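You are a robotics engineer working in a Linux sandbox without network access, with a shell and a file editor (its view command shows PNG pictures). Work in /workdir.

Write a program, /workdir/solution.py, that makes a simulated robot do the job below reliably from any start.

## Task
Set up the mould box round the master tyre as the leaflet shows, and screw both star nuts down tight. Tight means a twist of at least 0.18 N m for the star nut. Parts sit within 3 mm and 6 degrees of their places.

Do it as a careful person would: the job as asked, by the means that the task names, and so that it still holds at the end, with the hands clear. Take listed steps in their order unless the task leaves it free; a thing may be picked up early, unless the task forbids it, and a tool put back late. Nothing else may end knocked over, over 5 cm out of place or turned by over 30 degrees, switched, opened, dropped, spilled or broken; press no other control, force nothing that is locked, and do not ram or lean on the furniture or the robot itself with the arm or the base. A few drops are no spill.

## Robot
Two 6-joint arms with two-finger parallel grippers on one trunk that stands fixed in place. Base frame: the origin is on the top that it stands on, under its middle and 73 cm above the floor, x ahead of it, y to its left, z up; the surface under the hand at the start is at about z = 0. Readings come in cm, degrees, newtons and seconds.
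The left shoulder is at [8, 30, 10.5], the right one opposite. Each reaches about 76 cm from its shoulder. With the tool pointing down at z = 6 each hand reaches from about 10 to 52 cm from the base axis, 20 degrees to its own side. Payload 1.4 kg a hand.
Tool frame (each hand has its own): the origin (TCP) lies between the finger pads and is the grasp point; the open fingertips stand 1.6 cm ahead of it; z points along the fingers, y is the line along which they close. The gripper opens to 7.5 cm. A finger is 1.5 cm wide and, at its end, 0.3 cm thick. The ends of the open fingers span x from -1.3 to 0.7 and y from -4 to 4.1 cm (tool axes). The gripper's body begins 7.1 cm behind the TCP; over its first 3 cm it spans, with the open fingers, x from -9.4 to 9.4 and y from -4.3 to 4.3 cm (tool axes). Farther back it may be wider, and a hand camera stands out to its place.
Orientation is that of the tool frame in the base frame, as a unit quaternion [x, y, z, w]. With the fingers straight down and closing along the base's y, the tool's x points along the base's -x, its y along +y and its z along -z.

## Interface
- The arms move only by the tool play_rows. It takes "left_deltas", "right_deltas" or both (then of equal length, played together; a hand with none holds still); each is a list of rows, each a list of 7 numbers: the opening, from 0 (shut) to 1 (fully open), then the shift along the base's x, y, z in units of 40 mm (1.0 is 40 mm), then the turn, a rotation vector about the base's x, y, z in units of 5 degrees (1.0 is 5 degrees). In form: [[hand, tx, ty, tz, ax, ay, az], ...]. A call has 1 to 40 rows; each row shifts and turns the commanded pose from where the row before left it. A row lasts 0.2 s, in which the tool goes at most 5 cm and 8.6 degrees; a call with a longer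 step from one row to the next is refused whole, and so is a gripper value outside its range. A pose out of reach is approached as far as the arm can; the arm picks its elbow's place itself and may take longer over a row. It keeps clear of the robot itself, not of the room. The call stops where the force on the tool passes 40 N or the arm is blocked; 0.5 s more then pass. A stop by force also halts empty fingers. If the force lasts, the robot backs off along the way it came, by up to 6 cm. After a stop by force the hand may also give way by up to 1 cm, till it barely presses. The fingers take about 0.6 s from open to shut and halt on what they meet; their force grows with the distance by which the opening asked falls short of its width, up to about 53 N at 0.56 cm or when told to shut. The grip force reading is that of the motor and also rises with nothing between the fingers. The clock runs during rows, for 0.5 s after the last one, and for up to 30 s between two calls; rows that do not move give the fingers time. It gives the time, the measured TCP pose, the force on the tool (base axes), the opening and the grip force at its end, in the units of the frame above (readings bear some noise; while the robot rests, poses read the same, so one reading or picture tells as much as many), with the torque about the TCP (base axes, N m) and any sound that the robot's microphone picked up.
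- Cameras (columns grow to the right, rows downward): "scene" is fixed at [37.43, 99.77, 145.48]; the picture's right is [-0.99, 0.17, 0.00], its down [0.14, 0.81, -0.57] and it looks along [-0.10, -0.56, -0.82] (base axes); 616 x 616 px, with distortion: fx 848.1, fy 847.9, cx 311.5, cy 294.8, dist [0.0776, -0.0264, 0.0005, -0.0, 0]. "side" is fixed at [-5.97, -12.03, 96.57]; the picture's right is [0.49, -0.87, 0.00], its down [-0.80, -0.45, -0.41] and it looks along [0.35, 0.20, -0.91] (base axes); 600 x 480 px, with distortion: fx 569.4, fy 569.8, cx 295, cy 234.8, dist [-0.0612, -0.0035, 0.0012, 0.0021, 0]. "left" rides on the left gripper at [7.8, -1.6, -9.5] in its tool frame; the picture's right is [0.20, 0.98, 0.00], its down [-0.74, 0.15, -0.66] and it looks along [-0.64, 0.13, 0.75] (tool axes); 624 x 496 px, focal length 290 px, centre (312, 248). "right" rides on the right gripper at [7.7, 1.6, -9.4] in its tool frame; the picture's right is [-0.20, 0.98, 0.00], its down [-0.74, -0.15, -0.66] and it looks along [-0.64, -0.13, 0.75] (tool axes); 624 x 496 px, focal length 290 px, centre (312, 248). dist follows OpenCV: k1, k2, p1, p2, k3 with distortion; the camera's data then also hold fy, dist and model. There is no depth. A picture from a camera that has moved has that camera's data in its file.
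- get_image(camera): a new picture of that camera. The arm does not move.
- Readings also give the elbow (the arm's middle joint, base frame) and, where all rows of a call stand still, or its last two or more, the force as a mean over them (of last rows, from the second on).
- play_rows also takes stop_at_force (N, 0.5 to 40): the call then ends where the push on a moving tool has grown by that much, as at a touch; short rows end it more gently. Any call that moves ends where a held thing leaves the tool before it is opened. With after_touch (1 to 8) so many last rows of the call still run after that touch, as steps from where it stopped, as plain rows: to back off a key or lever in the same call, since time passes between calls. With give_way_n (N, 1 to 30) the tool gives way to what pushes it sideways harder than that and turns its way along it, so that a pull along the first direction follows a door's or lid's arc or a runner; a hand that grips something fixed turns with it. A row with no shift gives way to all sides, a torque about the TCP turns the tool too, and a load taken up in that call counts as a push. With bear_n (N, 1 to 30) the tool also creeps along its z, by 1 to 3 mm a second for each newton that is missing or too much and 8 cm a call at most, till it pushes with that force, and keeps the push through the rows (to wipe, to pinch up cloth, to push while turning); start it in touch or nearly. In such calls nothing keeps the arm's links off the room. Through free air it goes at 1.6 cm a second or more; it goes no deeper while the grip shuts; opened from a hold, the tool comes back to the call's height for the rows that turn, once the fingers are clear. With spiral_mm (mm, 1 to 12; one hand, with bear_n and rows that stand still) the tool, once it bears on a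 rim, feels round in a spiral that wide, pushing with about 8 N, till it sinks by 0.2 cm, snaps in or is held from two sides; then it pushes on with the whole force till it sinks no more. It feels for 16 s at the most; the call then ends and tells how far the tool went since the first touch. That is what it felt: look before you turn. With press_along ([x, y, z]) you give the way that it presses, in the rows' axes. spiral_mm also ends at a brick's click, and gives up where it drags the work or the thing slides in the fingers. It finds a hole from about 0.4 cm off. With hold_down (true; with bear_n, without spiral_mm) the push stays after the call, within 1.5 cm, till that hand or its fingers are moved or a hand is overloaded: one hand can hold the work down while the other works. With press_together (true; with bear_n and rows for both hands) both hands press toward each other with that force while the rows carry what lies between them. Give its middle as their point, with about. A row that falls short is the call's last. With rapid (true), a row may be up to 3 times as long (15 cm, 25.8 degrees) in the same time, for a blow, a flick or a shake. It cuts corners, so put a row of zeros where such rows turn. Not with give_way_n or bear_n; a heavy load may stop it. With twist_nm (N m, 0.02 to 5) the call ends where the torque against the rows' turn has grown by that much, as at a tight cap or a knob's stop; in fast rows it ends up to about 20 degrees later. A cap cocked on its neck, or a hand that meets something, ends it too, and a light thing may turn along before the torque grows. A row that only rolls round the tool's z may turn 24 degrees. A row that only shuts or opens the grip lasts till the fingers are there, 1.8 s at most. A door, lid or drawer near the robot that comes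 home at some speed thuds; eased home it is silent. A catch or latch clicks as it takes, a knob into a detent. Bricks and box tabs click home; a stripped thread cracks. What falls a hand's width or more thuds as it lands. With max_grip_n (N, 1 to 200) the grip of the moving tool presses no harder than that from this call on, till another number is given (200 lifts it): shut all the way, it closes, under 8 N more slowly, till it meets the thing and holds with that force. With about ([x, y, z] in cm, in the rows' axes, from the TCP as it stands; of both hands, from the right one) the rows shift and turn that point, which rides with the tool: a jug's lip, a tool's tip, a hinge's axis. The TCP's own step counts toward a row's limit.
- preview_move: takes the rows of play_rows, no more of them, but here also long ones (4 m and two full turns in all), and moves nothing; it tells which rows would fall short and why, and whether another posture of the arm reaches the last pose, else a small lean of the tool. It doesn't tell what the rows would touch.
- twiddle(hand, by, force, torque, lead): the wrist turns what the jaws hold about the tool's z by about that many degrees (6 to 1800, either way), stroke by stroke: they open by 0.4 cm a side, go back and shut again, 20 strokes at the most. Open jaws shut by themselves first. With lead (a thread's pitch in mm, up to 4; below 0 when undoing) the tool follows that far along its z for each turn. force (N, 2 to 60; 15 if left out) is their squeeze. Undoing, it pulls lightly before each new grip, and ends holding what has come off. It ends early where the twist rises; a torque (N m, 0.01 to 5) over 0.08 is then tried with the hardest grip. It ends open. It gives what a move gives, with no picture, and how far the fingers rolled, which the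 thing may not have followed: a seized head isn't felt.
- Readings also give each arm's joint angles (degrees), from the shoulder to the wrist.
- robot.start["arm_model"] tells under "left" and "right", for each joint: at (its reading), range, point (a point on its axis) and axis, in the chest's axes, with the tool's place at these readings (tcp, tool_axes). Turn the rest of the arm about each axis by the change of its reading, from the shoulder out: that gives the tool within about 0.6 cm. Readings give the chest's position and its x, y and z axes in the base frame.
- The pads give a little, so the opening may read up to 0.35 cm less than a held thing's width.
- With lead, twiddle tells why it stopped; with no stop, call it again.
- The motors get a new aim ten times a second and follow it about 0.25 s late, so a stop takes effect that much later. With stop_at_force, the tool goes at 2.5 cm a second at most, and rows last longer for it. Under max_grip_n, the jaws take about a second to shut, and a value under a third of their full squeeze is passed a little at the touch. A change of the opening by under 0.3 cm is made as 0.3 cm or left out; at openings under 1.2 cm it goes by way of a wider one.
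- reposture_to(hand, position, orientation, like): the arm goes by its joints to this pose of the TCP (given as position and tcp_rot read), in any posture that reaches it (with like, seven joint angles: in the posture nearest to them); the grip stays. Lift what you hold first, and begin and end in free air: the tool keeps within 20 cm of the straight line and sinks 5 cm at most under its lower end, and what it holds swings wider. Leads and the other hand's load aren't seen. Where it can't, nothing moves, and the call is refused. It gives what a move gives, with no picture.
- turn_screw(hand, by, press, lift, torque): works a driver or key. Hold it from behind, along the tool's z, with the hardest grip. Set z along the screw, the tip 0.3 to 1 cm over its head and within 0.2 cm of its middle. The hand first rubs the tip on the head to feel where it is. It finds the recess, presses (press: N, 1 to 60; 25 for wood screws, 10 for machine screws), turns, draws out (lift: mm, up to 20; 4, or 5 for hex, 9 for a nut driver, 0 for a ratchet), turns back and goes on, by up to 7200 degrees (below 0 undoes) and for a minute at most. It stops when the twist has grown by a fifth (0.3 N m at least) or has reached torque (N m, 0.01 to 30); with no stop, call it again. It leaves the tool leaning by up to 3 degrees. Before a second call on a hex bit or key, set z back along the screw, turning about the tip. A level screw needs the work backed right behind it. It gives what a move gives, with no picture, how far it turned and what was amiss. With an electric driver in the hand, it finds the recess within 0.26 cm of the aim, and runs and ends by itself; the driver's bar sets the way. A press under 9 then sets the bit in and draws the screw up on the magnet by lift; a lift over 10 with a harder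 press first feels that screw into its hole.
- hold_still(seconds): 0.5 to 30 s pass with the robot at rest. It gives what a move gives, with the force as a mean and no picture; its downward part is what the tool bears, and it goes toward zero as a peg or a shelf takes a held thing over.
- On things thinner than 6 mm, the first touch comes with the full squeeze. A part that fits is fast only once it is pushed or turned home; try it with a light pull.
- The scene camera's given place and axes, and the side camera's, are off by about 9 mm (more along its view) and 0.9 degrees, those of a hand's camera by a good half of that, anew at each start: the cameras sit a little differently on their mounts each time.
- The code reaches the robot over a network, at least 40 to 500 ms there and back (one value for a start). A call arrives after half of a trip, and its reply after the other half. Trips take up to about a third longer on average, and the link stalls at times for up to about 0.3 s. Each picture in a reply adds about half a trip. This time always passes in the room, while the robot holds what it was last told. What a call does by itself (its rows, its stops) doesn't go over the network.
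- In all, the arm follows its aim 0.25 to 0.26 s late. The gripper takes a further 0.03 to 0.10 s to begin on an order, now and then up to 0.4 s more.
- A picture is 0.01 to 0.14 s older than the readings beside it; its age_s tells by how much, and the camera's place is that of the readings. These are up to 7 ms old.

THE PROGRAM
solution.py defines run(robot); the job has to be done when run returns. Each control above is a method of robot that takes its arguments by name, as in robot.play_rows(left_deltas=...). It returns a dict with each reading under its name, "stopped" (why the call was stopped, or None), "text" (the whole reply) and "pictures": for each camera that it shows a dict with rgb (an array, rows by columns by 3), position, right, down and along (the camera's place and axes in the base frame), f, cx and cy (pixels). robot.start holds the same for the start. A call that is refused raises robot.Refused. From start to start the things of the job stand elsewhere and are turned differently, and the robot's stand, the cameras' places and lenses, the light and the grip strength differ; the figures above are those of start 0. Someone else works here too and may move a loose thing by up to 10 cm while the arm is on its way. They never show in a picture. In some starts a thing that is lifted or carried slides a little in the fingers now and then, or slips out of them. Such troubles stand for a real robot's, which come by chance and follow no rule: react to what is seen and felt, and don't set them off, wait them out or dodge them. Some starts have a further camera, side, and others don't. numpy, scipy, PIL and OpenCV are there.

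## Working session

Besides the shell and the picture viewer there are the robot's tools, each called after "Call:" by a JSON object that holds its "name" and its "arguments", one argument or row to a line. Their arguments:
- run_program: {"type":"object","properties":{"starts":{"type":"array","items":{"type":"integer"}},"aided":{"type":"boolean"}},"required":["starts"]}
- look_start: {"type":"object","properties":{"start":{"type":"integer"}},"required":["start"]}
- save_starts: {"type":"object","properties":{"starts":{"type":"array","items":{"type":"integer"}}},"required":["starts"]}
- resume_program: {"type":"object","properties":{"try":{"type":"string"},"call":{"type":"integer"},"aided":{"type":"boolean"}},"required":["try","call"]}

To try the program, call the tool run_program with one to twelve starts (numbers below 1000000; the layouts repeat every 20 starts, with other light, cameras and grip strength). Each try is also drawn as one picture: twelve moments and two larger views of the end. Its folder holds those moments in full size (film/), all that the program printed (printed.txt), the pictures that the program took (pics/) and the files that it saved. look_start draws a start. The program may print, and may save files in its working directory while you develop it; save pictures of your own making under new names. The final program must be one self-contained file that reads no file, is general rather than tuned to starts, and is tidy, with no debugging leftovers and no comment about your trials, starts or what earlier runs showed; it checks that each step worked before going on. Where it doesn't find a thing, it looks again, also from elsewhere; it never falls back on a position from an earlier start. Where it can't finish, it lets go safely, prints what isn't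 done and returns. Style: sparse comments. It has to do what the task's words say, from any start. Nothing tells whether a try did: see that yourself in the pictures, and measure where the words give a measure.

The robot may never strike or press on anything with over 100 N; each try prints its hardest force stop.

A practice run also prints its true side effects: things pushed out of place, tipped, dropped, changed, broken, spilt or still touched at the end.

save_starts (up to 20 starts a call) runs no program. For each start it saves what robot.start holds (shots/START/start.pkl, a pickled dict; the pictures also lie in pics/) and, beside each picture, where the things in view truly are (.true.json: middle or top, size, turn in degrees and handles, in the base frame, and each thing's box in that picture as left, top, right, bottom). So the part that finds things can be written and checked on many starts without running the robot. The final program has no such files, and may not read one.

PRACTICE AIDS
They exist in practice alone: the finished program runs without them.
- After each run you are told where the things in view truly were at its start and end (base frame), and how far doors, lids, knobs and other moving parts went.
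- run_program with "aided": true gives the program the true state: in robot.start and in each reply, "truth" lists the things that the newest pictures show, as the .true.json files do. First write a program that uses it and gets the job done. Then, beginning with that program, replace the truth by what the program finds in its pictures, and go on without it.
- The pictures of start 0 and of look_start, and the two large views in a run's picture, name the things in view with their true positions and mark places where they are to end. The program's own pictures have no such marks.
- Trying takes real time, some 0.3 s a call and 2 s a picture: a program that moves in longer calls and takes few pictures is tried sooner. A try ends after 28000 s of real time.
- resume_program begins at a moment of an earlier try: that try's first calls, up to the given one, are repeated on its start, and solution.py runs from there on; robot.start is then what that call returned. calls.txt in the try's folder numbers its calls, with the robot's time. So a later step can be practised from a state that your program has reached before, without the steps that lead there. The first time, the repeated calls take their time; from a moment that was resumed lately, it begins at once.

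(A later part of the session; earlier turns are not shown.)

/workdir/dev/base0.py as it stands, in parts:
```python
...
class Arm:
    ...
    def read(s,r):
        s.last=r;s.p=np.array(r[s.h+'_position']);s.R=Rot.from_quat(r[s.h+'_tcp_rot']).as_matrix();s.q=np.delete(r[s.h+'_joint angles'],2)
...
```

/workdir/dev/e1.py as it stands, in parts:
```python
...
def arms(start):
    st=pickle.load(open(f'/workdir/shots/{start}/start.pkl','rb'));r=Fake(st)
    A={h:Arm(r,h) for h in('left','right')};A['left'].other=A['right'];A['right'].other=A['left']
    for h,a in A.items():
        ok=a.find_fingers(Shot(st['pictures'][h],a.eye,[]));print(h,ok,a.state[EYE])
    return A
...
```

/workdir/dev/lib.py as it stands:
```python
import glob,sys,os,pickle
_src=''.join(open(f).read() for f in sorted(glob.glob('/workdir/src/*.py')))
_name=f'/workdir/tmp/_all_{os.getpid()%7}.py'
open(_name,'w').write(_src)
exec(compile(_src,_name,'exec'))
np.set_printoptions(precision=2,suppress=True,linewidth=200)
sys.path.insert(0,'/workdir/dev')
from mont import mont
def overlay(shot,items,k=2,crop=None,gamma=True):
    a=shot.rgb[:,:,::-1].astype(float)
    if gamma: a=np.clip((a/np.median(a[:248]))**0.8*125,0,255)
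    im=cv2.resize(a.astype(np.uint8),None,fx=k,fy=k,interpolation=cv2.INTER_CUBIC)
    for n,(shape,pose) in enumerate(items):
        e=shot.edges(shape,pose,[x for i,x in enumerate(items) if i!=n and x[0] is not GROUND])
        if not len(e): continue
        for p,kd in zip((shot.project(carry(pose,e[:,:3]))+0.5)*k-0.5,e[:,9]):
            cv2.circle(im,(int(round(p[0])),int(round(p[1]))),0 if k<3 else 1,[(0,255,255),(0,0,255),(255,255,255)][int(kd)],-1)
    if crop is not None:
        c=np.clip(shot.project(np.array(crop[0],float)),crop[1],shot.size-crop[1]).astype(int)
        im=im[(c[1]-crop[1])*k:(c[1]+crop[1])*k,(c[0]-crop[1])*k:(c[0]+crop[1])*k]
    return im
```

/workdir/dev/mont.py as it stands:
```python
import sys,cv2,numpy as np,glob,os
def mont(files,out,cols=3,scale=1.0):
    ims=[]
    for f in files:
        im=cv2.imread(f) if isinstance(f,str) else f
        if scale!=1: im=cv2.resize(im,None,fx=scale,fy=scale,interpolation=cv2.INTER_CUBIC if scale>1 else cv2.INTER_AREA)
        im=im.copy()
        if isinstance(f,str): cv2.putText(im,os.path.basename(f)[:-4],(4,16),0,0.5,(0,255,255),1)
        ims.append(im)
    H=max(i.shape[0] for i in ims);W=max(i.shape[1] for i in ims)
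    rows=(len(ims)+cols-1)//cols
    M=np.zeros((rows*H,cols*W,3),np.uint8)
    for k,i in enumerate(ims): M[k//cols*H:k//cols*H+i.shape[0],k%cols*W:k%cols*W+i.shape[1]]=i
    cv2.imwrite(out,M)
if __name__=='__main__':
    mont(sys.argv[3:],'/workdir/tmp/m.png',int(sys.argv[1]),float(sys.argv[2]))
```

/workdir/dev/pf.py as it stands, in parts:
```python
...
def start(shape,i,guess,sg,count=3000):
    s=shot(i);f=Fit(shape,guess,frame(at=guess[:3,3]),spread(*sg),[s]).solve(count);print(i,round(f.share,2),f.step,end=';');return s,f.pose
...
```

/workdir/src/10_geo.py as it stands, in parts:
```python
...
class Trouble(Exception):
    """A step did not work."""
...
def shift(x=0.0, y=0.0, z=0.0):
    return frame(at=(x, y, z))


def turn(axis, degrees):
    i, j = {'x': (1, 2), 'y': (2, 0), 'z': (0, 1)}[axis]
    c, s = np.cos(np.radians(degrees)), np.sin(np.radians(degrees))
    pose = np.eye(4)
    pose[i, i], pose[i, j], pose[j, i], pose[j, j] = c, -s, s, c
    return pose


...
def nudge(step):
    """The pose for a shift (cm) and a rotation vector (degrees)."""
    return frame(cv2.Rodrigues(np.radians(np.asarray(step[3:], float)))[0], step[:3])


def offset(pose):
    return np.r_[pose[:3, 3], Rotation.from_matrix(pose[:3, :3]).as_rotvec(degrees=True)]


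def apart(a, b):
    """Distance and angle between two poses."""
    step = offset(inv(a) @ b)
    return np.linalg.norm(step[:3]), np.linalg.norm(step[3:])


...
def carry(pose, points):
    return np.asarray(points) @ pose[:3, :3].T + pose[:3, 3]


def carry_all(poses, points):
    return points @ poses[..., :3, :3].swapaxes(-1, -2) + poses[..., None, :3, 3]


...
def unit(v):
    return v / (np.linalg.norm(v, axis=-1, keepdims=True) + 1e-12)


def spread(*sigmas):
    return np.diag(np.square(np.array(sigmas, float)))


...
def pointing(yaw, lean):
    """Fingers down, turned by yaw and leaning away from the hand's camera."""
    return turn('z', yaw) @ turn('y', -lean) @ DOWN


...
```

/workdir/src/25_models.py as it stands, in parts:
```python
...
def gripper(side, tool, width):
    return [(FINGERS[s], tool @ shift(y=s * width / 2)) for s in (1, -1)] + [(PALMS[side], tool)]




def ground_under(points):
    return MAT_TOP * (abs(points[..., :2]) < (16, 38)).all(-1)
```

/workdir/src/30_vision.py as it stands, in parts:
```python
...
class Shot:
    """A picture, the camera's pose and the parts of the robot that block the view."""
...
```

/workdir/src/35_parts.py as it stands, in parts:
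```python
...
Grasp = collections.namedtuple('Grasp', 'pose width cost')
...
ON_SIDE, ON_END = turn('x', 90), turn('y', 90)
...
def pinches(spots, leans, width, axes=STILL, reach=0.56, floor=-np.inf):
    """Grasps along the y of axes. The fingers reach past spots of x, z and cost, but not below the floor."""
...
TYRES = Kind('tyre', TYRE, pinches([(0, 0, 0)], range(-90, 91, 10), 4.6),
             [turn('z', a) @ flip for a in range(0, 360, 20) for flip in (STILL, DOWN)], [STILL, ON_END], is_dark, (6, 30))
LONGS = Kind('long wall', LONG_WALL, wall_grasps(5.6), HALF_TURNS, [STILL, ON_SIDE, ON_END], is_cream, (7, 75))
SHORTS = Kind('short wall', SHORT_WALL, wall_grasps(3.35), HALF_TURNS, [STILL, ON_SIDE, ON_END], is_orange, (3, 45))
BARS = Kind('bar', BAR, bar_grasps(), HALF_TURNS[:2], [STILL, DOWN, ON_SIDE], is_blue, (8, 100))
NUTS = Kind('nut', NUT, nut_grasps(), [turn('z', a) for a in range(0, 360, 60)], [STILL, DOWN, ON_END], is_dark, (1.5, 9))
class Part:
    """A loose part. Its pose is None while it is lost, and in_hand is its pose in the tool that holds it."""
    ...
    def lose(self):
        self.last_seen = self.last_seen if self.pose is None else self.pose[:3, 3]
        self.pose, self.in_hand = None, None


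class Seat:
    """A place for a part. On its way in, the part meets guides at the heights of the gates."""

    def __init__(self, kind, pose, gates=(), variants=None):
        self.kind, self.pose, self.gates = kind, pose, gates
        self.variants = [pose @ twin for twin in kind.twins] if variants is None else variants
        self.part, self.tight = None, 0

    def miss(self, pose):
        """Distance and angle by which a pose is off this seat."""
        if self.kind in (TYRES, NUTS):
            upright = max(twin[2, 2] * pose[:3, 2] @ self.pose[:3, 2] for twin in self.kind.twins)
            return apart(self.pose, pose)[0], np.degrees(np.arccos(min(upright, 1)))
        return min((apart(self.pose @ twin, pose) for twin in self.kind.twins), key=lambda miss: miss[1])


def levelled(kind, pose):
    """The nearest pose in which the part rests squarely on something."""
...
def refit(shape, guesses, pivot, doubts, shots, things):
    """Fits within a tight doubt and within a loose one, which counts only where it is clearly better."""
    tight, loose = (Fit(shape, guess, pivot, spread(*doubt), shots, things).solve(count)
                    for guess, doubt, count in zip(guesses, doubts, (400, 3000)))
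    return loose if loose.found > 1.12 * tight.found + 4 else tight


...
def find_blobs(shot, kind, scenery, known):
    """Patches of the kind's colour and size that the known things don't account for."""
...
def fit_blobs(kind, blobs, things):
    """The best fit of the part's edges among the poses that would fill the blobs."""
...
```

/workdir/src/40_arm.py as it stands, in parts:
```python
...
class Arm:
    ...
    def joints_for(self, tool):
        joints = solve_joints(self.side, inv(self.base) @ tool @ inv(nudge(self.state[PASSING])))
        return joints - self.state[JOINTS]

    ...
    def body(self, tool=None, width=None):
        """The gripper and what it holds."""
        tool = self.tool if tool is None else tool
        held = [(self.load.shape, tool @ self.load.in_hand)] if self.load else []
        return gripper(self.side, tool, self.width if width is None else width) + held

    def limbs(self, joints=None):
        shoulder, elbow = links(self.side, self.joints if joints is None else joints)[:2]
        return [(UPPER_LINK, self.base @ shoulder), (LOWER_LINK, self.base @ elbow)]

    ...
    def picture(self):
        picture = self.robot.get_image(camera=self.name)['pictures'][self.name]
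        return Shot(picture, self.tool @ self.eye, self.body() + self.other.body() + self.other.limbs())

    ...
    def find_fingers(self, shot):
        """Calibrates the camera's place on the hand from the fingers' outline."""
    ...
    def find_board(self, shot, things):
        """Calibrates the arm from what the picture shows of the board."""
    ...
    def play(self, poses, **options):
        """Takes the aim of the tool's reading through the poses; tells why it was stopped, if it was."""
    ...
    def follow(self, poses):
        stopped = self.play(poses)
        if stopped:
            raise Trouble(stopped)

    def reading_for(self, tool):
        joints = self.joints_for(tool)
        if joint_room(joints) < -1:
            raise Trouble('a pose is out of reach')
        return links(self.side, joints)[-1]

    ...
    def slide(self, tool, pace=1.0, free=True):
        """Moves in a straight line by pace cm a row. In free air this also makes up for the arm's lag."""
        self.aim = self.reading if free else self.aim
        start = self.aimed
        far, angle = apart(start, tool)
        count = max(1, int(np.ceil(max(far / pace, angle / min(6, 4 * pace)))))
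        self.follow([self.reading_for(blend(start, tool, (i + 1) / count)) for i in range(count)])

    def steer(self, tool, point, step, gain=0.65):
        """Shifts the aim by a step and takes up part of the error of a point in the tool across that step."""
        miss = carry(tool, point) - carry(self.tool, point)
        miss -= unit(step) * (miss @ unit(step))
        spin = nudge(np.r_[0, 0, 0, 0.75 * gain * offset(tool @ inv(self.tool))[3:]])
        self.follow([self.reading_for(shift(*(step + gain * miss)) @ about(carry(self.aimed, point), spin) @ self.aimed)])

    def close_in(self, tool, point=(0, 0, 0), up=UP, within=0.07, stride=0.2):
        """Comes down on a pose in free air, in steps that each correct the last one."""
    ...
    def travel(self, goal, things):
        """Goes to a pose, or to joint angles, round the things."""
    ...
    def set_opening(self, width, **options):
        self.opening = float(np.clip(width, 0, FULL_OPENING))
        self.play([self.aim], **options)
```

```bash
cd /workdir; python - <<'E'
s=open('src/35_parts.py').read()
s=s.replace('''    """A place for a part. On its way in, the part meets guides at the heights of the gates."""

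    def __init__(self, kind, pose, gates=(), variants=None):
        self.kind, self.pose, self.gates = kind, pose, gates
        self.variants = [pose @ twin for twin in kind.twins] if variants is None else variants
        self.part, self.tight = None, 0
''','''    """A place for a part. On its way in, the part meets guides at the heights of the gates.

    It may be let go with one of the tilts, and then tips into place.
    """

    def __init__(self, kind, pose, gates=(), turns=(0,), tilts=()):
        self.kind, self.pose, self.gates, self.part = kind, pose, gates, None
        resting = np.array([pose @ turn('z', angle) @ twin for angle in turns for twin in kind.twins])
        self.variants, self.resting = np.vstack([resting @ turn('y', tilt) for tilt in (0, *tilts)]), len(resting)
        lowest = carry_all(self.variants, kind.shape.corners)[..., 2].min(1)
        self.variants[self.resting:, 2, 3] += lowest[0] - lowest[self.resting:]
''')
open('src/35_parts.py','w').write(s)
E
cat > src/50_plan.py <<'E'
# ---------------------------------------------------------------- choosing arm, grasp and stopovers

Move = collections.namedtuple('Move', 'arm grasp start seat end')
LEAST_GAPE, STOPOVER_COST = 0.7, 6.0


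def way_out(tool):
    """The most upward direction in which the fingers slide off what lies between them."""
    return unit(UP - tool[:3, 1] * tool[2, 1])


def elbow_room(arm, tool):
    return gap([(PALMS[arm.side], tool)], [arm.limbs(arm.joints_for(tool))[0], (MOUNTS, arm.base)], 2.0)


def finger_room(arm, tool, width, things):
    return min(gap(gripper(arm.side, shift(*height * way_out(tool)) @ tool, width), things, 1.0) for height in (0, 1.2, 3))


class Planner:
    """Finds the cheapest chain of moves that brings a part to a seat.

    Costs are first guessed for all grasps at once, then checked for those that the best chain uses.
    """

    def __init__(self, arms, part, things):
        self.arms, self.part, self.grasps = arms, part, list(part.kind.grasps)
        self.things = [(shape, shift(z=-0.3) if shape is GROUND else pose) for shape, pose in things]
        self.holder = next((arm for arm in arms if arm.load is part), None)
        if self.holder:
            self.grasps.append(Grasp(inv(part.in_hand), self.holder.grip_width + 0.05, 0))
        self.costs, self.checked = {}, set()

    def guess(self, seat):
        tools = seat.variants[:, None] @ np.array([grasp.pose for grasp in self.grasps])
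        lean, slant = np.degrees(np.arccos(np.clip(-tools[..., 2, 2], -1, 1))), abs(tools[..., 2, 1])
        cost = (lean / 30) ** 2 + 8 * slant ** 2 + [grasp.cost / 2 for grasp in self.grasps]
        cost[seat.resting:] += 1
        widths = np.broadcast_to([grasp.width + LEAST_GAPE for grasp in self.grasps], cost.shape)
        costs = np.full((len(tools), len(self.arms), len(self.grasps)), np.inf)
        usable = np.nonzero((lean < 66) & (slant < 0.6))
        tools, cost, widths = tools[usable], cost[usable], widths[usable]
        fingers = np.hstack([carry_all(tools, FINGERS[s].corners) + (s * widths / 2)[:, None, None] * tools[:, None, :3, 1]
                             for s in (1, -1)])
        cost[(fingers[..., 2] - ground_under(fingers)).min(1, initial=1) < -0.12] = np.inf
        for i, arm in enumerate(self.arms):
            room = np.minimum(arm.room(tools), arm.room(shift(z=max((2.5, *seat.gates)) + 1.8) @ tools))
            palm = carry_all(tools, PALMS[arm.side].corners)
            free = (room > 2.5) & ((palm[..., 2] - ground_under(palm)).min(1, initial=1) > 0.4)
            failed = sum(4 * np.exp(-np.square((tools - tool) * (3, 3, 3, 0.5)).sum((1, 2)))
                         for who, tool in self.part.failures if who is arm)
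            costs[usable[0], i, usable[1]] = np.where(free, cost + failed + 6 / np.maximum(room, 1), np.inf)
        return costs

    def check(self, arm, grasp, pose):
        tool = pose @ grasp.pose
        room = finger_room(arm, tool, grasp.width + LEAST_GAPE, self.things)
        if room < 0.04 or elbow_room(arm, tool) < 0.5:
            return np.inf
        if gap(gripper(arm.side, tool, grasp.width + 0.5), [(self.part.shape, pose)], 0.1) < 0.03:
            return np.inf
        return 0.3 / room - 0.3

    def best_chain(self, seats, put, take):
        """The cost and the legs (seat, arm, grasp), taking and putting in turn, from seats[0] to seats[1]."""
        holding, lying = [put[1]], []
        for _ in range(3 if len(seats) > 2 else 0):
            lying.append((take[2:] + holding[-1]).min((1, 2)) + STOPOVER_COST)
            holding.append(np.minimum(put[1], (put[2:] + lying[-1][:, None, None]).min(0)))
        legs, here, total = [], 0, (take[0] + holding[-1]).min()
        while here != 1 and total < np.inf:
            onward = holding.pop()
            arm, grasp = np.unravel_index((take[here] + onward).argmin(), onward.shape)
            legs.append((here, arm, grasp))
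            here = 1 if onward[arm, grasp] == put[1, arm, grasp] else 2 + (put[2:, arm, grasp] + lying.pop()).argmin()
            legs.append((here, arm, grasp))
        return total, legs

    def search(self, seats, limit):
        costs = [self.costs[seat] if seat in self.costs else self.costs.setdefault(seat, self.guess(seat)) for seat in seats]
        put = np.array([cost.min(0) for cost in costs])
        take = np.array([cost[:seat.resting].min(0) for seat, cost in zip(seats, costs)])
        if self.holder:
            take[0], take[:, :, -1] = np.inf, np.inf
            take[0, self.arms.index(self.holder), -1] = 0
        for _ in range(4000):
            total, legs = self.best_chain(seats, put, take)
            if total >= limit:
                break
            poses = []
            for leg, (i, arm, grasp) in enumerate(legs):
                seat, cost = seats[i], costs[i][:, arm, grasp]
                variant = cost[:len(cost) if leg % 2 else seat.resting].argmin()
                poses.append(seat.variants[variant])
                if (seat, variant, arm, grasp) not in self.checked and (leg or not self.holder):
                    self.checked.add((seat, variant, arm, grasp))
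                    extra = self.check(self.arms[arm], self.grasps[grasp], poses[-1])
                    cost[variant] += extra
                    put[i, arm, grasp] = cost.min()
                    take[i, arm, grasp] = max(take[i, arm, grasp], cost[:seat.resting].min())
                    if extra > 0.02:
                        break
            else:
                return Move(self.arms[legs[0][1]], self.grasps[legs[0][2]], poses[0], seats[legs[1][0]], poses[1])
        return None

    def first_move(self, goal, stopovers=list):
        seats = [Seat(self.part.kind, self.part.pose), goal]
        move = self.search(seats, 1.5 * STOPOVER_COST) or self.search(seats + stopovers(), 80)
        if move is None:
            raise Trouble(f'no way to move the {self.part.kind.name}')
        return move


E
cat > src/60_bench.py <<'E'
# ---------------------------------------------------------------- the bench and what lies on it

LOOKOUTS = [(-10, -22), (9, -24), (-10, 20), (9, 24), (-8, -38), (12, -38), (-12, 0), (8, 0), (-8, 38), (12, 38),
            (19, -28), (19, 28), (-18, -14), (-18, 14), (2, -46), (2, 46)]
SLOTS = {kind: [shift(x, y, MAT_TOP) @ turn('z', 90) for x in RACK_SLOTS]
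         for kind, y in ((LONGS.name, LONG_RACK_Y), (SHORTS.name, SHORT_RACK_Y))}
UPRIGHT = shift(z=WALL_HEIGHT / 2)


class Bench:
    """Knows where things are, and moves the arms to look at them."""

    def __init__(self, robot):
        self.robot, self.arms = robot, [Arm(robot, 'left'), Arm(robot, 'right')]
        self.arms[0].other, self.arms[1].other = self.arms[::-1]
        self.parts = [Part(kind) for kind in (TYRES, BARS, NUTS, NUTS)]
        self.parts += [Part(kind, slot @ UPRIGHT) for kind in (LONGS, SHORTS) for slot in SLOTS[kind.name]]
        self.leaflet = [(LEAFLET, shift(16.2, y)) for y in (-7, 7)]

    def lying(self, but=None):
        return [(part.shape, part.pose) for part in self.parts
                if part.pose is not None and part.in_hand is None and part is not but]

    def around(self, but=None):
        return [(BOARD, STILL), *self.lying(but)]

    def obstacles(self, but=None):
        return [*self.around(but), (GROUND, STILL), (SUPPLIES, STILL), *self.leaflet]

    def go(self, arm, goal):
        if not arm.other.parked and goal is not PARKED:
            self.park(arm.other)
        arm.travel(goal, self.obstacles() + arm.other.body() + arm.other.limbs() + [(MOUNTS, arm.base)])

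    def park(self, arm):
        self.go(arm, PARKED)
        arm.parked = True

    def look(self, arm):
        shot = arm.picture()
        arm.find_board(shot, self.lying())
        return shot

    def observe(self, point, distance, earlier=(), arms=None):
        """Takes a picture of a point, from another side than the earlier pictures."""
        views = list(itertools.product(range(0, 360, 15), (-15, 0, 15, 30, 45)))
        tools = np.array([shift(*point) @ pointing(yaw, lean) @ shift(z=-distance) for yaw, lean in views])
        options = []
        for arm in arms or self.arms:
            room, eyes = arm.room(tools), (tools @ arm.eye)[:, :3, 3]
            cost = (np.array(views)[:, 1] / 25) ** 2 + 12 / np.maximum(room, 1) + arm.parked
            cost += np.square(arm.joints_for(tools) - arm.joints).sum(1) / 120 ** 2
            cost += sum(5 * np.exp(-np.square(eyes - shot.camera[:3, 3]).sum(1) / 80) for shot in earlier)
            options += [(cost[i], arm, tools[i]) for i in np.flatnonzero(room > 4)]
        for _, arm, tool in sorted(options, key=lambda option: option[0]):
            if gap(arm.body(tool, FULL_OPENING), self.obstacles(), 2.0) > 1.9 and elbow_room(arm, tool) > 1.9:
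                arm.opening = 0.0 if arm.load else FULL_OPENING
                self.go(arm, tool)
                return self.look(arm)
        return None

    def calibrate(self):
        """Finds the cameras' places on the hands and the board's place before each arm."""
        for arm in self.arms:
            arm.find_fingers(Shot(self.robot.start['pictures'][arm.name], arm.eye, []))
            arm.slide(shift(-3, 0, 3) @ arm.tool, 2)
        first, shots = self.arms[0], []
        for arm, (y, yaw) in itertools.product(self.arms * 2, ((12, -15), (6, -40), (18, -30), (2, -10))):
            self.go(arm, arm.base @ shift(25, y * arm.side, 18) @ pointing(yaw * arm.side, 5))
            if self.look(arm).located:
                first = arm
                break
        else:
            raise Trouble('the board was not found')
        first.other.state[BASE] = first.state[BASE]
        first.other.doubt[BASE, BASE] = spread(1, 1, 0.7, 0.7, 0.7, 2)
        for arm in (first, first.other):
            seen = []
            while sum(shot.located for shot in seen) < 3:
                shot = self.observe((-2, 3 * arm.side, PLATE_TOP), 14, seen, [arm])
                if shot is None or len(seen) > 8:
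                    raise Trouble(f'the {arm.name} arm could not be calibrated')
                seen.append(shot)
            arm.find_fingers(arm.picture())
            shots += [shot for shot in seen if shot.located]
        return shots

    def find_leaflet(self, shots):
        fits = [Fit(LEAFLET, shift(16.6, y), shift(16.6, y), spread(0.5, 1, 0.05, 0.05, 0.3, 1.5), shots, self.around())
                .solve(0, reaches=(12, 8, 5, 3, 2)) for y in range(-8, 9, 2)]
        best = max(fits, key=lambda fit: fit.found)
        if best.share > 0.6:
            self.leaflet = [(LEAFLET, best.pose)]

    def blobs(self, shot, kind):
        scenery = [*self.leaflet, (SUPPLIES, STILL), *((MOUNTS, arm.base) for arm in self.arms)]
        return [] if shot is None or shot.mat is None else find_blobs(shot, kind, scenery, self.lying())

    def identify(self, part, blob):
        """Has a closer look at a blob and takes it for the part if the part's shape fits."""
        close = self.blobs(self.observe(blob.where, 5 + part.shape.radius, [blob.shot]), part.kind)
        close = [other for other in close if np.linalg.norm(other.where - blob.where) < 2 + 0.7 * part.shape.radius]
        if close:
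            nearest = min(close, key=lambda other: np.linalg.norm(other.where - blob.where))
            fit = fit_blobs(part.kind, [blob, nearest], self.around())
            if fit.share > 0.5 and fit.found > 35:
                part.pose = fit.pose

    def search(self, wanted, lookouts, rounds=1):
        """Looks from one place after another until the wanted parts are found; gives the pictures."""
        shots = []
        for _ in range(rounds):
            tried = []
            for x, y in lookouts:
                if all(part.pose is not None for part in wanted):
                    return shots
                shot = self.observe((x, y, MAT_TOP), 16, shots)
                shots += [shot] if shot else []
                for part in self.parts:
                    for blob in self.blobs(shot, part.kind) if part.pose is None else []:
                        if part.pose is None and all(kind is not part.kind or np.linalg.norm(where - blob.where) > 2
                                                     for kind, where in tried):
                            tried.append((part.kind, blob.where))
                            self.identify(part, blob)
        return shots

    def survey(self):
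        shots = self.calibrate() + self.search(self.parts, LOOKOUTS[:10])
        self.find_leaflet([shot for shot in shots if shot.located])

    def find(self, part):
        near = np.zeros(2) if part.last_seen is None else part.last_seen[:2]
        self.search([part], sorted([near, *LOOKOUTS], key=lambda spot: np.linalg.norm(spot - near)), 2)
        if part.pose is None:
            raise Trouble(f'the {part.kind.name} was not found')

    def locate(self, part, shot):
        """Brings a lying part's pose up to date; tells whether it is still about there."""
        guesses = levelled(part.kind, part.pose), part.pose
        doubts = (0.3, 0.3, 0.08, 0.3, 0.3, 12 / part.shape.radius), (0.4, 0.4, 0.3, 5, 5, 15 / part.shape.radius)
        if apart(*guesses)[1] > 8:
            guesses, doubts = (part.pose, part.pose), ((0.2, 0.2, 0.15, 2, 2, 3), doubts[1])
        fit = refit(part.shape, guesses, shift(*part.pose[:3, 3]), doubts, [shot], self.around(part))
        if fit.share > 0.4 and fit.found > 25:
            part.pose = fit.pose
        return part.pose is fit.pose

    def check_hold(self, arm):
        """Looks how the held part sits in the fingers."""
        part, shot = arm.load, self.look(arm)
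        shot.blockers = gripper(arm.side, arm.tool, arm.width)
        doubts = (0.05, 0.03, 0.05, 0.4, 0.3, 0.4), (0.4, 0.05, 0.4, 1.5, 7, 1.5)
        fit = refit(part.shape, [arm.tool @ part.in_hand] * 2, arm.tool, doubts, [shot], self.around())
        if fit.share > 0.4:
            part.in_hand = inv(arm.tool) @ fit.pose

    def stopovers(self, part):
        """Places where the part can be put down to be taken again."""
        kind, radius = part.kind, part.shape.radius
        if kind.name in SLOTS:
            on_end = shift(z=part.shape.corners[:, 0].max()) @ ON_END
            poses = [slot @ on_end for slots in SLOTS.values() for slot in slots] + [slot @ UPRIGHT for slot in SLOTS[kind.name]]
            return [Seat(kind, pose, (RACK_TOP - MAT_TOP,)) for pose in poses if gap([(part.shape, pose)], self.lying(part)) > 1]
        ways = {TYRES.name: [STILL], BARS.name: [turn('z', angle) for angle in range(0, 180, 45)]}.get(
            kind.name, [turn('z', angle) for angle in (0, 20, 40)] + [turn('z', angle) @ ON_END for angle in range(0, 360, 30)])
        seats, spots = [], []
        for x, y in sorted(itertools.product(range(-12, 13, 2), range(-34, 35, 2)), key=lambda spot: np.hypot(spot[0] + 4, spot[1])):
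            if len(spots) < 12 and all(np.hypot(x - a, y - b) > 5 for a, b in spots):
                poses = [shift(x, y, MAT_TOP - carry(way, part.shape.corners)[:, 2].min()) @ way for way in ways]
                free = (pose for pose in poses[:4] if gap([(part.shape, pose)], self.around(part), 2.7) > (2.6 if radius < 3 else 1))
                poses = poses if kind is NUTS and next(free, None) is not None else list(free) * (kind is not NUTS)
                spots += [(x, y)] if poses else []
                seats += [Seat(kind, pose, tilts=(20, -20) if radius < 3 else ()) for pose in poses]
        return seats


E
cat > src/70_job.py <<'E'
# ---------------------------------------------------------------- the job

GRIP, HARD_GRIP = 30, 50
NUT_SEAT, PILOT = GROOVE_FLOOR + WALL_HEIGHT + BAR_THICK + 0.8, 0.7
PITCH, TWIST, LEAST_TWIST = 0.1, 0.3, 0.22
RETRIES = [(0, 0), (0, 0), (0.14, 0), (-0.14, 0), (0, 0.13), (0, -0.13)]


class Job(Bench):

    def __init__(self, robot):
        super().__init__(robot)
        wall, groove = shift(z=GROOVE_FLOOR) @ UPRIGHT, PLATE_TOP - GROOVE_FLOOR
        self.stages = [
            [Seat(TYRES, shift(z=COLLAR_TOP + 0.85), (PIN_TOP - COLLAR_TOP,))],
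            [Seat(LONGS, shift(x) @ wall @ turn('z', 90), (groove,)) for x in (GROOVE_X, -GROOVE_X)],
            [Seat(SHORTS, shift(y=y) @ wall, (WALL_HEIGHT, groove)) for y in (GROOVE_Y, -GROOVE_Y)],
            [Seat(BARS, wall @ UPRIGHT @ turn('z', 90), (STUD_TOP - GROOVE_FLOOR - WALL_HEIGHT,))],
            [Seat(NUTS, shift(0, y, STUD_TOP + 0.8 - PILOT), (PILOT,), (0, 20, 40)) for y in (STUD_Y, -STUD_Y)]]
        self.seats = sum(self.stages, [])
        self.inspected, self.leaning, self.tight = set(), [], set()

    # Taking and placing

    def gape(self, arm, tool, width, choices):
        """The widest opening round a part that leaves the fingers about as much room as the narrowest."""
        things = [thing for thing in self.around() if gap([thing], [(FINGERS[1], tool)], 0.1) > 0 or thing[0] is BOARD]
        rooms = [finger_room(arm, tool, width + gape, things) for gape in choices]
        return width + max(gape for gape, room in zip(choices, rooms) if room >= min(0.45, rooms[0] - 0.05))

    def reach_round(self, arm, part, grasp):
        """Brings the open fingers round a lying part; tells whether it still lay as planned."""
        planned = part.pose
        tool = planned @ grasp.pose
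        arm.opening = min(self.gape(arm, tool, grasp.width, (LEAST_GAPE, 1.1, 1.5, 2.0)), FULL_OPENING)
        for height in (4.2, 2.2):
            above = shift(*height * way_out(tool)) @ tool
            self.go(arm, above) if height > 4 else arm.slide(above)
            if not self.locate(part, self.look(arm)):
                part.lose()
                raise Trouble(f'the {part.kind.name} is not where it was')
            tool = part.pose @ grasp.pose
            if apart(planned, part.pose)[0] > 0.7 or apart(planned, part.pose)[1] > 10:
                return False
        arm.close_in(shift(*1.5 * way_out(tool)) @ tool, up=way_out(tool), within=0.15, stride=0.5)
        arm.close_in(tool, up=way_out(tool), within=0.1, stride=0.45)
        return True

    def withdraw(self, arm, opening):
        arm.slide(arm.tool, free=False)
        arm.set_opening(opening)
        arm.slide(shift(*3.5 * way_out(arm.tool)) @ arm.tool, 0.6, free=False)

    def take(self, part, move):
        arm, grasp, part.pose = move.arm, move.grasp, move.start
        part.failures.append((arm, part.pose @ grasp.pose))
        if not self.reach_round(arm, part, grasp):
            part.failures.pop()
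            return
        opening = arm.opening
        arm.set_opening(0, max_grip_n=GRIP)
        if abs(arm.width + 0.05 - grasp.width) > 0.35:
            self.withdraw(arm, opening)
            part.lose()
            raise Trouble(f'the fingers missed the {part.kind.name}')
        part.in_hand = nudge(offset(inv(arm.tool) @ part.pose @ grasp.pose) * (1, 0, 1, 0, 1, 0)) @ inv(grasp.pose)
        arm.load, arm.grip_width = part, arm.width
        part.failures.pop()
        arm.slide(shift(z=3.3) @ arm.tool, 0.6, free=False)
        self.check_hold(arm)

    def push(self, arm, pose, depth, gain):
        """Lowers the held part toward a pose until it is that high above it, or blocked; gives its height."""
        part = arm.load
        tool, foot = pose @ inv(part.in_hand), carry(inv(pose @ inv(part.in_hand)), self.foot(part, pose))
        for _ in range(40):
            height = (arm.tool - tool)[2, 3]
            if height < depth or (arm.tool - arm.aimed)[2, 3] > 0.55:
                break
            arm.steer(tool, foot, -UP * np.clip(0.5 * (height - depth), 0.18, 0.4), gain)
        return height

    @staticmethod
    def foot(part, pose):
        return np.r_[pose[:2, 3], carry(pose, part.shape.corners)[:, 2].min()]

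    def enter(self, arm, pose, gate):
        """Leads the held part into a guide; tells whether it went in."""
        part = arm.load
        for ahead, aside in RETRIES:
            self.check_hold(arm)
            sight = unit((arm.tool @ arm.eye)[:3, 2] * (1, 1, 0))
            aim = shift(*ahead * sight + aside * np.cross(UP, sight)) @ pose
            tool = aim @ inv(part.in_hand)
            arm.close_in(shift(z=gate + 0.3) @ tool, carry(inv(tool), self.foot(part, aim)))
            if self.push(arm, aim, gate - 0.35, 0.6) < gate - 0.3:
                return True
            arm.slide(shift(z=gate + 0.9) @ tool, 0.4, free=False)
        return False

    def place(self, move):
        arm, seat, pose, part = move.arm, move.seat, move.end, move.arm.load
        part.failures.append((arm, pose @ inv(part.in_hand)))
        top = max((0, *seat.gates))
        self.go(arm, shift(z=top + 1.8) @ pose @ inv(part.in_hand))
        self.check_hold(arm)
        if apart(move.grasp.pose, inv(part.in_hand))[0] > 0.3 or apart(move.grasp.pose, inv(part.in_hand))[1] > 4:
            part.failures.pop()
            return
        arm.slide(shift(z=top + 0.9) @ pose @ inv(part.in_hand), 0.5)
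        for gate in seat.gates:
            if self.push(arm, pose, gate + 0.9, 0.6) > gate + 1.1 or not self.enter(arm, pose, gate):
                break
        if self.push(arm, pose, -0.3, 0.4) > 0.3:
            arm.slide(shift(z=top + 1.5) @ pose @ inv(part.in_hand), 0.4, free=False)
            raise Trouble(f'the {part.kind.name} does not go into its place')
        self.let_go(arm)
        part.failures = []
        if seat in self.seats:
            seat.part, part.pose = part, pose
            self.inspected.clear()
        else:
            part.pose = levelled(part.kind, part.pose)

    def let_go(self, arm):
        part = arm.load
        opening = self.gape(arm, arm.tool, arm.grip_width + 0.05, (LEAST_GAPE, 1.1, 1.5))
        part.pose, part.in_hand, arm.load = arm.tool @ part.in_hand, None, None
        self.withdraw(arm, opening)

    def fill(self, seat):
        """Makes the next move toward filling a seat."""
        spare = [part for part in self.parts if part.kind is seat.kind and all(part is not other.part for other in self.seats)]
        part = min(spare, key=lambda part: (part.in_hand is None, part.pose is None, len(part.failures)))
        if part.pose is None:
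            self.find(part)
        move = Planner(self.arms, part, self.obstacles(part)).first_move(seat, lambda: self.stopovers(part))
        self.take(part, move) if part.in_hand is None else self.place(move)

    # Checking

    def inspect(self):
        """Looks from two sides whether the parts placed so far sit well."""
        shots = []
        while sum(shot.located for shot in shots) < 2:
            shot = self.observe((0, 0, GROOVE_FLOOR + WALL_HEIGHT), 10, shots)
            if shot is None or len(shots) > 5:
                raise Trouble('the box could not be inspected')
            shots.append(shot)
        shots = [shot for shot in shots if shot.located]
        self.leaning = []
        for seat in [seat for seat in self.seats if seat.part]:
            part, spin = seat.part, 15 if seat.kind is NUTS else 0.4
            guess = part.pose if seat.kind is NUTS else seat.pose
            doubts = (0.07, 0.07, 0.07, 0.4, 0.4, spin), (0.3, 0.3, 0.4, 5, 5, 2 + spin)
            fit = refit(part.shape, [guess] * 2, shift(*self.foot(part, guess)), doubts, shots, self.around(part))
            far, angle = seat.miss(fit.pose)
            self.inspected.add(seat)
            if seat.kind is NUTS:
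                far, angle = np.linalg.norm((fit.pose - seat.pose)[:2, 3]), 0
            if fit.share < 0.35 or far > 0.45 or angle > 9 or seat.kind is not NUTS and fit.pose[2, 3] > guess[2, 3] + 0.25:
                seat.part = None
                self.tight.clear()
                part.pose = fit.pose
                if fit.share < 0.35:
                    part.lose()
            else:
                part.pose = fit.pose
                if seat.kind.name in SLOTS and angle > 2.5:
                    self.leaning.append(seat)

    def straighten(self, seat):
        """Sets a leaning wall upright by closing the fingers round its top."""
        part = seat.part
        self.leaning.remove(seat)
        self.inspected.clear()
        part.pose = seat.pose
        move = Planner(self.arms, part, self.obstacles(part)).first_move(seat)
        arm, tool = move.arm, move.start @ move.grasp.pose
        arm.opening = opening = self.gape(arm, tool, move.grasp.width, (1.4, 1.8))
        self.go(arm, shift(z=2.5) @ tool)
        self.look(arm)
        arm.close_in(shift(z=1.7) @ tool, within=0.15, stride=0.5)
        arm.close_in(tool, within=0.07, stride=0.45)
        arm.set_opening(move.grasp.width + 0.1)
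        self.withdraw(arm, opening)

    # Screwing

    def plan_strokes(self, seat):
        """The arm, the grasp and the falling angles of the longest stroke round a nut."""
        angles, things, options = np.arange(360, -361, -5), self.obstacles(seat.part), []
        for arm, lean in itertools.product(self.arms, (0, 10, 20)):
            grasp = pinches([(0, 0.3, 0)], [lean], 2.42, turn('z', 90))[0]
            tools = np.array([shift(*seat.pose[:2, 3], NUT_SEAT) @ turn('z', angle) @ grasp.pose for angle in angles])
            usable = np.minimum(arm.room(tools), arm.room(shift(z=3) @ tools)) > 4
            for i in np.flatnonzero(usable[:72]):
                usable[i] = usable[i + 72] = (gap([(PALMS[arm.side], tools[i])], things, 1.5) > 1
                                              and elbow_room(arm, tools[i]) > 1)
            runs = [angles[list(run)] for fine, run in itertools.groupby(range(len(angles)), usable.__getitem__) if fine]
            options += [(min(np.ptp(run), 200) - 3 * lean + arm.room(tools)[np.isin(angles, run)].mean(), arm, grasp, run)
                        for run in runs if np.ptp(run) >= 90]
        if not options:
            raise Trouble('no arm can turn the nut')
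        return max(options, key=lambda option: option[0])[1:]

    def measure_nut(self, arm, seat):
        """Updates the height and the angle of a nut on its stud; gives how far it is above the bar."""
        part = seat.part
        for _ in range(2):
            fit = Fit(NUT, part.pose, part.pose, spread(0.04, 0.04, 0.12, 0.3, 0.3, 15), [self.look(arm)], self.around(part))
            if fit.solve(400).share > 0.4:
                angle = np.degrees(np.arctan2(fit.pose[1, 0], fit.pose[0, 0]))
                part.pose = shift(*seat.pose[:2, 3], fit.pose[2, 3]) @ turn('z', angle)
                return fit.pose[2, 3] - NUT_SEAT, angle
        self.inspected.clear()
        raise Trouble('the nut on the stud was not seen')

    def twist(self, arm):
        """The torque against screwing in, as a mean of some readings."""
        readings = []
        for _ in range(4):
            arm.play([arm.aim])
            readings.append(arm.torque[2])
        return np.mean(readings)

    def screw(self, seat, tighten):
        """Turns a nut stroke by stroke, till it is close above the bar or till it is tight."""
        arm, grasp, angles = self.plan_strokes(seat)
        part, opening = seat.part, grasp.width + 1.8

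        def tool_at(angle, rise=0.0):
            return shift(*part.pose[:3, 3] + rise * UP) @ turn('z', angle) @ grasp.pose

        def roll(first, last, step, rise=0.0):
            return [arm.reading_for(tool_at(angle, rise)) for angle in np.linspace(first, last, int(abs(last - first) / step) + 2)]

        arm.opening, here = opening, angles[0] - 30
        self.go(arm, tool_at(here, 2.5))
        self.measure_nut(arm, seat)
        arm.close_in(tool_at(here), within=0.2, stride=0.6)
        for _ in range(36):
            height, angle = self.measure_nut(arm, seat)
            if height < 0.13 and not tighten:
                break
            first = angles[0] - (angles[0] - angle) % 60
            arm.follow(roll(here, first, 8))
            arm.close_in(tool_at(first), within=0.1)
            arm.set_opening(0, max_grip_n=HARD_GRIP if height < 0.25 else GRIP)
            if not 2.1 < arm.width < 2.8:
                self.inspected.clear()
                raise Trouble('the fingers missed the nut')
            last = max(angles[-1], first - 200)
            stopped = arm.play(roll(first, last, 8 if height > 0.2 else 3, -0.1), twist_nm=TWIST)
            here = first + (offset(inv(tool_at((first + last) / 2)) @ arm.tool)[3:] @ grasp.pose[2, :3] + (last - first) / 2)
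            part.pose = shift(z=PITCH * (here - first) / 360) @ part.pose @ turn('z', here - first)
            print('stroke', round(height, 2), first, last, here, stopped, arm.torque, self.twist(arm) if stopped else '')
            arm.slide(arm.tool, free=False)
            arm.set_opening(opening)
            if stopped and height < 0.2:
                self.tight.add(seat)
                break
        else:
            raise Trouble('the nut does not come down')
        self.withdraw(arm, opening)

    # The order of work

    def next_step(self):
        """The next thing to do, or None when all is done."""
        if self.leaning:
            return lambda: self.straighten(self.leaning[0])
        placed = {seat for seat in self.seats if seat.part}
        holding = any(arm.load for arm in self.arms)
        for stage in self.stages:
            empty = [seat for seat in stage if not seat.part]
            if empty:
                if len(empty) == len(stage) and placed - self.inspected and not holding:
                    return self.inspect
                return lambda: self.fill(empty[0])
        nuts = self.stages[-1]
        if len(self.tight) < 2:
            return lambda: (self.screw(nuts[0], False), self.screw(nuts[1], True), self.screw(nuts[0], True), self.screw(nuts[1], True))
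        return self.inspect if placed - self.inspected else None

    def work(self):
        self.survey()
        troubles = 0
        for _ in range(120):
            step = self.next_step()
            if step is None:
                break
            try:
                step()
            except (Trouble, self.robot.Refused) as trouble:
                print('Trouble:', trouble)
                troubles += 1
                if troubles > 14:
                    break
        for arm in self.arms:
            self.park(arm)


def run(robot):
    Job(robot).work()
E
cat > dev/trace.py <<'E'
import lib
from lib import *
import time,traceback,functools
T0=time.time()
class Rec:
    def __init__(s,r): s.r=r;s.start=r.start;s.Refused=r.Refused;s.n=0;s.t=0;s.log=[];s.truth=r.start.get('truth')
    def __getattr__(s,k):
        f=getattr(s.r,k)
        def g(**a):
            r=f(**a);s.n+=1;s.truth=r.get('truth',s.truth);s.t=r.get('time_s',s.t)
            s.log.append((k,a,{x:y for x,y in r.items() if x not in('pictures','truth')}))
            x=' | '.join(l for l in r['text'].split('\n') if not l.startswith(('left','right','chest','time_s','truth')))
            if k!='get_image' and x.strip(): print('   >>',s.n,x[:300])
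            return r
        return g
G=dict(shots=[],depth=0,fits=[])
def f2(v): return '('+' '.join('%.2f'%x for x in v)+')'
def ps(p): 
    if p is None: return 'None'
    return f2(p[:3,3])+' yaw%.0f tilt%.1f'%(np.degrees(np.arctan2(p[1,0],p[0,0])),np.degrees(np.arccos(np.clip(p[2,2],-1,1))))
def true(name,near):
    tr=G['rec'].truth
    if not tr: return ''
    if 'c' not in G:
        b=[t for t in tr if 'project board' in t['name']]
        if not b: return ''
        G['c']=np.array(b[0]['centre'])*(1,1,0)
    t=[t for t in tr if name.split()[0] in t['name']]
    if not t: return 'TRUE?'
    t=min(t,key=lambda t:np.linalg.norm(np.array(t['centre'])-G['c']-near))
    return 'TRUE '+f2(np.array(t['centre'])-G['c']-((0,0,1.25*np.cos(np.radians(t['tilt']))) if name=='bar' else 0))+' yaw%.0f tilt%d'%(t['yaw'],t['tilt'])
def say(*a): print('%4d %4.0fs'%(G['rec'].n,G['rec'].t),' '*G['depth'],*a)
def wrap(owner,name,before=None,after=None):
    f=getattr(owner,name)
    def g(*a,**k):
        if before: say(name,before(*a,**k));G['depth']+=1
        t=time.time()
        try: r=f(*a,**k)
        finally:
            if before: G['depth']-=1
        if after:
            x=after(r,*a,**k)
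            if x is not None: say(name+':',x,'[%.1fs]'%(time.time()-t) if time.time()-t>4 else '')
        return r
    setattr(owner,name,g)
def fs(f): return 'sh%.2f n%d'%(f.share,f.found)
def on_look(sh,job,a):
    f=sh.fit
    G['shots'].append(dict(pic=dict(rgb=cv2.imencode('.jpg',sh.rgb,[1,97])[1],f=sh.focal,cx=312,cy=248),camera=sh.camera,tool=a.tool,width=a.width,side=a.side,mat=sh.mat,leaflet=job.leaflet[0][1],n=G['rec'].n,
        parts=[(p.kind.name,p.pose if p.in_hand is None else a.tool@p.in_hand) for p in job.parts if p.pose is not None],truth=G['rec'].truth));sh.no=len(G['shots'])-1
    if not sh.located or sh.vague>.6 or f.strain>20: return '#%d %s %s v%.2f %s st%.0f'%(sh.no,a.name,sh.located,sh.vague,fs(f),f.strain)
def restate(job,a=None):
    G['shots'][-1]['parts']=[(p.kind.name,p.pose if p.in_hand is None else a.tool@p.in_hand) for p in job.parts if p.pose is not None]
_refit=lib.refit
def refit2(shape,guesses,pivot,doubts,shots,things):
    old=Fit.solve;got=[]
    def solve(s,*a,**k): got.append(old(s,*a,**k));return got[-1]
    Fit.solve=solve
    try: r=_refit(shape,guesses,pivot,doubts,shots,things)
    finally: Fit.solve=old
    G['last']='#%s %s %s'%(','.join(str(s.no) for s in shots),'/'.join(fs(f) for f in got),'LOOSE' if r is not got[0] else '')+f2(r.step);G['fit']=r
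    if len(shots)>1: say('  ',[k.name for k in(TYRES,LONGS,SHORTS,BARS,NUTS) if k.shape is shape][0],G['last'].split('(')[0],ps(r.pose),true([k.name for k in(TYRES,LONGS,SHORTS,BARS,NUTS) if k.shape is shape][0],r.pose[:3,3]))
    return r
lib.refit=refit2
wrap(Bench,'look',None,on_look)
wrap(Bench,'calibrate',lambda j:'')
wrap(Bench,'find_leaflet',None,lambda r,j,s:ps(j.leaflet[0][1])+' n=%d '%len(j.leaflet)+true('leaflet',np.zeros(3)))
wrap(Bench,'find',lambda j,p:p.kind.name)
wrap(lib,'fit_blobs',None,lambda f,k,b,t:'%s #%d,%d %s %s %s'%(k.name,b[0].shot.no,b[-1].shot.no,fs(f),ps(f.pose),true(k.name,f.pose[:3,3])))
wrap(Bench,'identify',None,lambda r,j,p,b:None if p.pose is not None else 'REJECT %s #%d %s'%(p.kind.name,b.shot.no,f2(b.where)))
wrap(Bench,'locate',None,lambda r,j,p,s:(restate(j),'%s %s %s %s'%(r,G['last'],ps(p.pose),true(p.kind.name,p.pose[:3,3])))[1])
wrap(Bench,'check_hold',None,lambda r,j,a:(restate(j,a),'%s %s %s'%(G['last'],ps(a.tool@a.load.in_hand),true(a.load.kind.name,a.tool[:3,3])))[1])
wrap(Planner,'first_move',None,lambda m,pl,*a:'%s %s w%.1f lean%.0f/%.0f -> %s checks%d'%(pl.part.kind.name,m.arm.name,m.grasp.width,*[np.degrees(np.arccos(np.clip(-(p@m.grasp.pose)[2,2],-1,1)))*np.sign(-(p@m.grasp.pose)[2,0]) for p in(m.start,m.end)],ps(m.end),len(pl.checked)))
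wrap(Job,'take',lambda j,p,m:p.kind.name)
wrap(Job,'place',lambda j,m:m.arm.load.kind.name)
wrap(Job,'push',None,lambda h,j,a,pose,d,g:None if h<d else 'stop at %.2f (want %.2f) err %s'%(h,d,f2(offset(inv(pose)@a.tool@a.load.in_hand))))
wrap(Job,'inspect',lambda j:'')
wrap(Job,'straighten',lambda j,s:ps(s.pose))
wrap(Job,'plan_strokes',None,lambda r,j,s:'%s lean%.0f %d..%d'%(r[0].name,np.degrees(np.arccos(np.clip(-r[1].pose[2,2],-1,1))),r[2][0],r[2][-1]))
wrap(Job,'screw',lambda j,s,*t:ps(s.pose)+str(t))
wrap(Job,'measure_nut',None,lambda r,j,a,s:(restate(j),'#%d %.2f %.0f %s'%(len(G['shots'])-1,*r,true('nut',s.pose[:3,3])))[1])
def traced(robot,body=None):
    sys.stdout=open('log.txt','w',buffering=1)
    G['rec']=Rec(robot)
    try: (body or lib.run)(G['rec'])
    except Exception: traceback.print_exc(file=sys.stdout)
    finally:
        say('END real %.0fs'%(time.time()-T0))
        pickle.dump(dict(shots=G['shots'],log=G['rec'].log,c=G.get('c')),open('log.pkl','wb'))
E
cat > dev/v.py <<'E'
from lib import *
KIND={k.name:k for k in(TYRES,LONGS,SHORTS,BARS,NUTS)}
def load(run=None):
    run=sorted(glob.glob('/workdir/runs/*'))[-1] if run is None else sorted(glob.glob(f'/workdir/runs/{run}*'))[0]
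    return pickle.load(open(run+'/log.pkl','rb'))
def mk(e):
    s=Shot(dict(e['pic'],rgb=cv2.imdecode(e['pic']['rgb'],1)),e['camera'],gripper(e['side'],e['tool'],e['width']));s.mat=e['mat'];s.located=True;return s
def items(e): return [(BOARD,np.eye(4)),(LEAFLET,e['leaflet'])]+[(KIND[k].shape,p) for k,p in e['parts']]
if __name__=='__main__':
    D=load(sys.argv[1] if sys.argv[1]!='-' else None);n=len(sys.argv)-2
    mont([overlay(mk(D['shots'][int(i)]),items(D['shots'][int(i)]),2)[:680] for i in sys.argv[2:]],'/workdir/tmp/m.png',1 if n==1 else 2 if n<5 else 3,1 if n==1 else 0.62 if n<5 else .45)
E
cat > solution.py <<'E'
import sys; sys.path.insert(0,'/workdir/dev')
from trace_ import *
def run(robot): traced(robot)
E
mv dev/trace.py dev/trace_.py; cd dev; time python -c "
from lib import *
print(len(NUTS.grasps),len(LONGS.grasps),len(NUT.corners),len(BAR.corners),len(FINGERS[1].corners),len(PALMS[1].corners))"
```

```text
144 318 48 40 16 22
real	0m0.799s
user	0m0.762s
sys	0m0.086s
```

Call:
{"name": "run_program", "arguments": {
  "starts": [0],
  "aided": true
}}

```text
start 0: the program ran to its end; ended at 526 s after 230 calls; force stops 0; side effects: none; picture: runs/020_start0/film.png
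truly, at the start (base frame, cm): master tyre middle [22.5, 24.4, 1.8], turned 23.0 degrees; long mould wall middle [33.7, 32.3, 3.3], turned -90.0 degrees; short mould wall middle [33.7, -20.2, 3.3], turned -90.0 degrees; long mould wall middle [40.2, 32.3, 3.3], turned -90.0 degrees; short mould wall middle [40.2, -20.2, 3.3], turned -90.0 degrees; pouring bar middle [36.2, -8.2, 3.1], turned 0.0 degrees; star nut middle [29.0, -3.2, 1.7], turned -19.0 degrees; star nut middle [21.9, -19.9, 1.7], turned -81.0 degrees; mould base plate middle [31.2, 10.3, 4.9], turned -90.0 degrees; mould project board middle [31.2, 10.3, 1.4], turned -90.0 degrees; yellow resin bottle middle [62.7, -32.7, 6.3], turned -98.0 degrees; teal resin bottle middle [59.7, -42.2, 6.3], turned -118.0 degrees; mould leaflet middle [57.8, 9.5, 13.3], turned -88.0 degrees; silicone tub middle [59.7, 59.3, 5.0], turned -76.0 degrees
truly, at the end (base frame, cm): master tyre middle [22.5, 24.4, 1.8], turned 23.0 degrees; long mould wall middle [33.7, 32.3, 3.3], turned -90.0 degrees; short mould wall middle [33.7, -20.2, 3.3], turned -90.0 degrees; long mould wall middle [40.2, 32.3, 3.3], turned -90.0 degrees; short mould wall middle [40.2, -20.2, 3.3], turned -90.0 degrees; pouring bar middle [36.2, -8.2, 3.1], turned 0.0 degrees; star nut middle [29.0, -3.2, 1.7], turned -19.0 degrees; star nut middle [21.9, -19.9, 1.7], turned -81.0 degrees; mould base plate middle [31.2, 10.3, 4.9], turned -90.0 degrees; mould project board middle [31.2, 10.3, 1.4], turned -90.0 degrees; teal resin bottle middle [59.7, -42.2, 6.3], turned -118.0 degrees; yellow resin bottle middle [62.7, -32.7, 6.3], turned -98.0 degrees; silicone tub middle [59.7, 59.3, 5.0], turned -76.0 degrees
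```

```bash
cd /workdir; cat $(ls -d runs/* | tail -1)/log.txt | cut -c1-230 | head -150
```

```text
   0    0s  calibrate 
   5    8s   look: #0 left False v10.52 sh0.33 n191 st5 
   7   12s   look: #1 left True v10.51 sh0.98 n684 st2 
  17   36s   look: #5 right False v2.57 sh0.09 n227 st1 
  19   40s   look: #6 right False v2.83 sh0.35 n354 st4 
  21   44s   look: #7 right False v2.83 sh0.02 n151 st2 
  23   53s   look: #8 right False v2.56 sh0.59 n429 st3 
  25   56s   look: #9 right True v2.58 sh0.98 n662 st1 
  44  102s  identify: REJECT nut #16 (-8.51 -30.38 1.60) [6.1s]
  51  118s  identify: REJECT nut #19 (-7.43 13.31 1.60) 
  55  127s  identify: REJECT nut #21 (-2.79 -13.23 1.60) 
  59  136s  find_leaflet: (17.21 -1.02 0.26) yaw2 tilt0.4 n=1 TRUE? 
  59  136s  find tyre
  67  152s   identify: REJECT tyre #27 (-9.93 14.57 1.60) 
  69  154s   identify: REJECT nut #27 (-9.93 14.57 1.60) 
Trouble: no free way for the arm
  74  170s  find tyre
Trouble: no free way for the arm
  82  183s  find tyre
  91  204s   identify: REJECT nut #38 (-7.35 13.26 1.60) 
Trouble: no free way for the arm
  96  220s  find tyre
Trouble: no free way for the arm
 104  232s  find tyre
 113  254s   identify: REJECT nut #48 (-7.33 13.24 1.60) 
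Trouble: no free way for the arm
 118  269s  find tyre
   >> 125 the right forearm leant on something, up to 5 N
Trouble: no free way for the arm
 126  282s  find tyre
 135  304s   identify: REJECT nut #58 (-7.32 13.23 1.60) 
Trouble: no free way for the arm
 140  319s  find tyre
Trouble: no free way for the arm
 148  332s  find tyre
 157  353s   identify: REJECT nut #68 (-7.28 13.19 1.60) 
Trouble: no free way for the arm
 162  369s  find tyre
Trouble: no free way for the arm
 170  381s  find tyre
 179  403s   identify: REJECT nut #78 (-7.26 13.18 1.60) 
Trouble: no free way for the arm
 184  418s  find tyre
   >> 191 the right forearm leant on something, up to 4 N
Trouble: no free way for the arm
 192  431s  find tyre
 201  452s   identify: REJECT nut #88 (-7.29 13.20 1.60) 
Trouble: no free way for the arm
 206  468s  find tyre
Trouble: no free way for the arm
 214  481s  find tyre
 223  502s   identify: REJECT nut #98 (-7.28 13.20 1.60) 
Trouble: no free way for the arm
 230  526s  END real 334s
```

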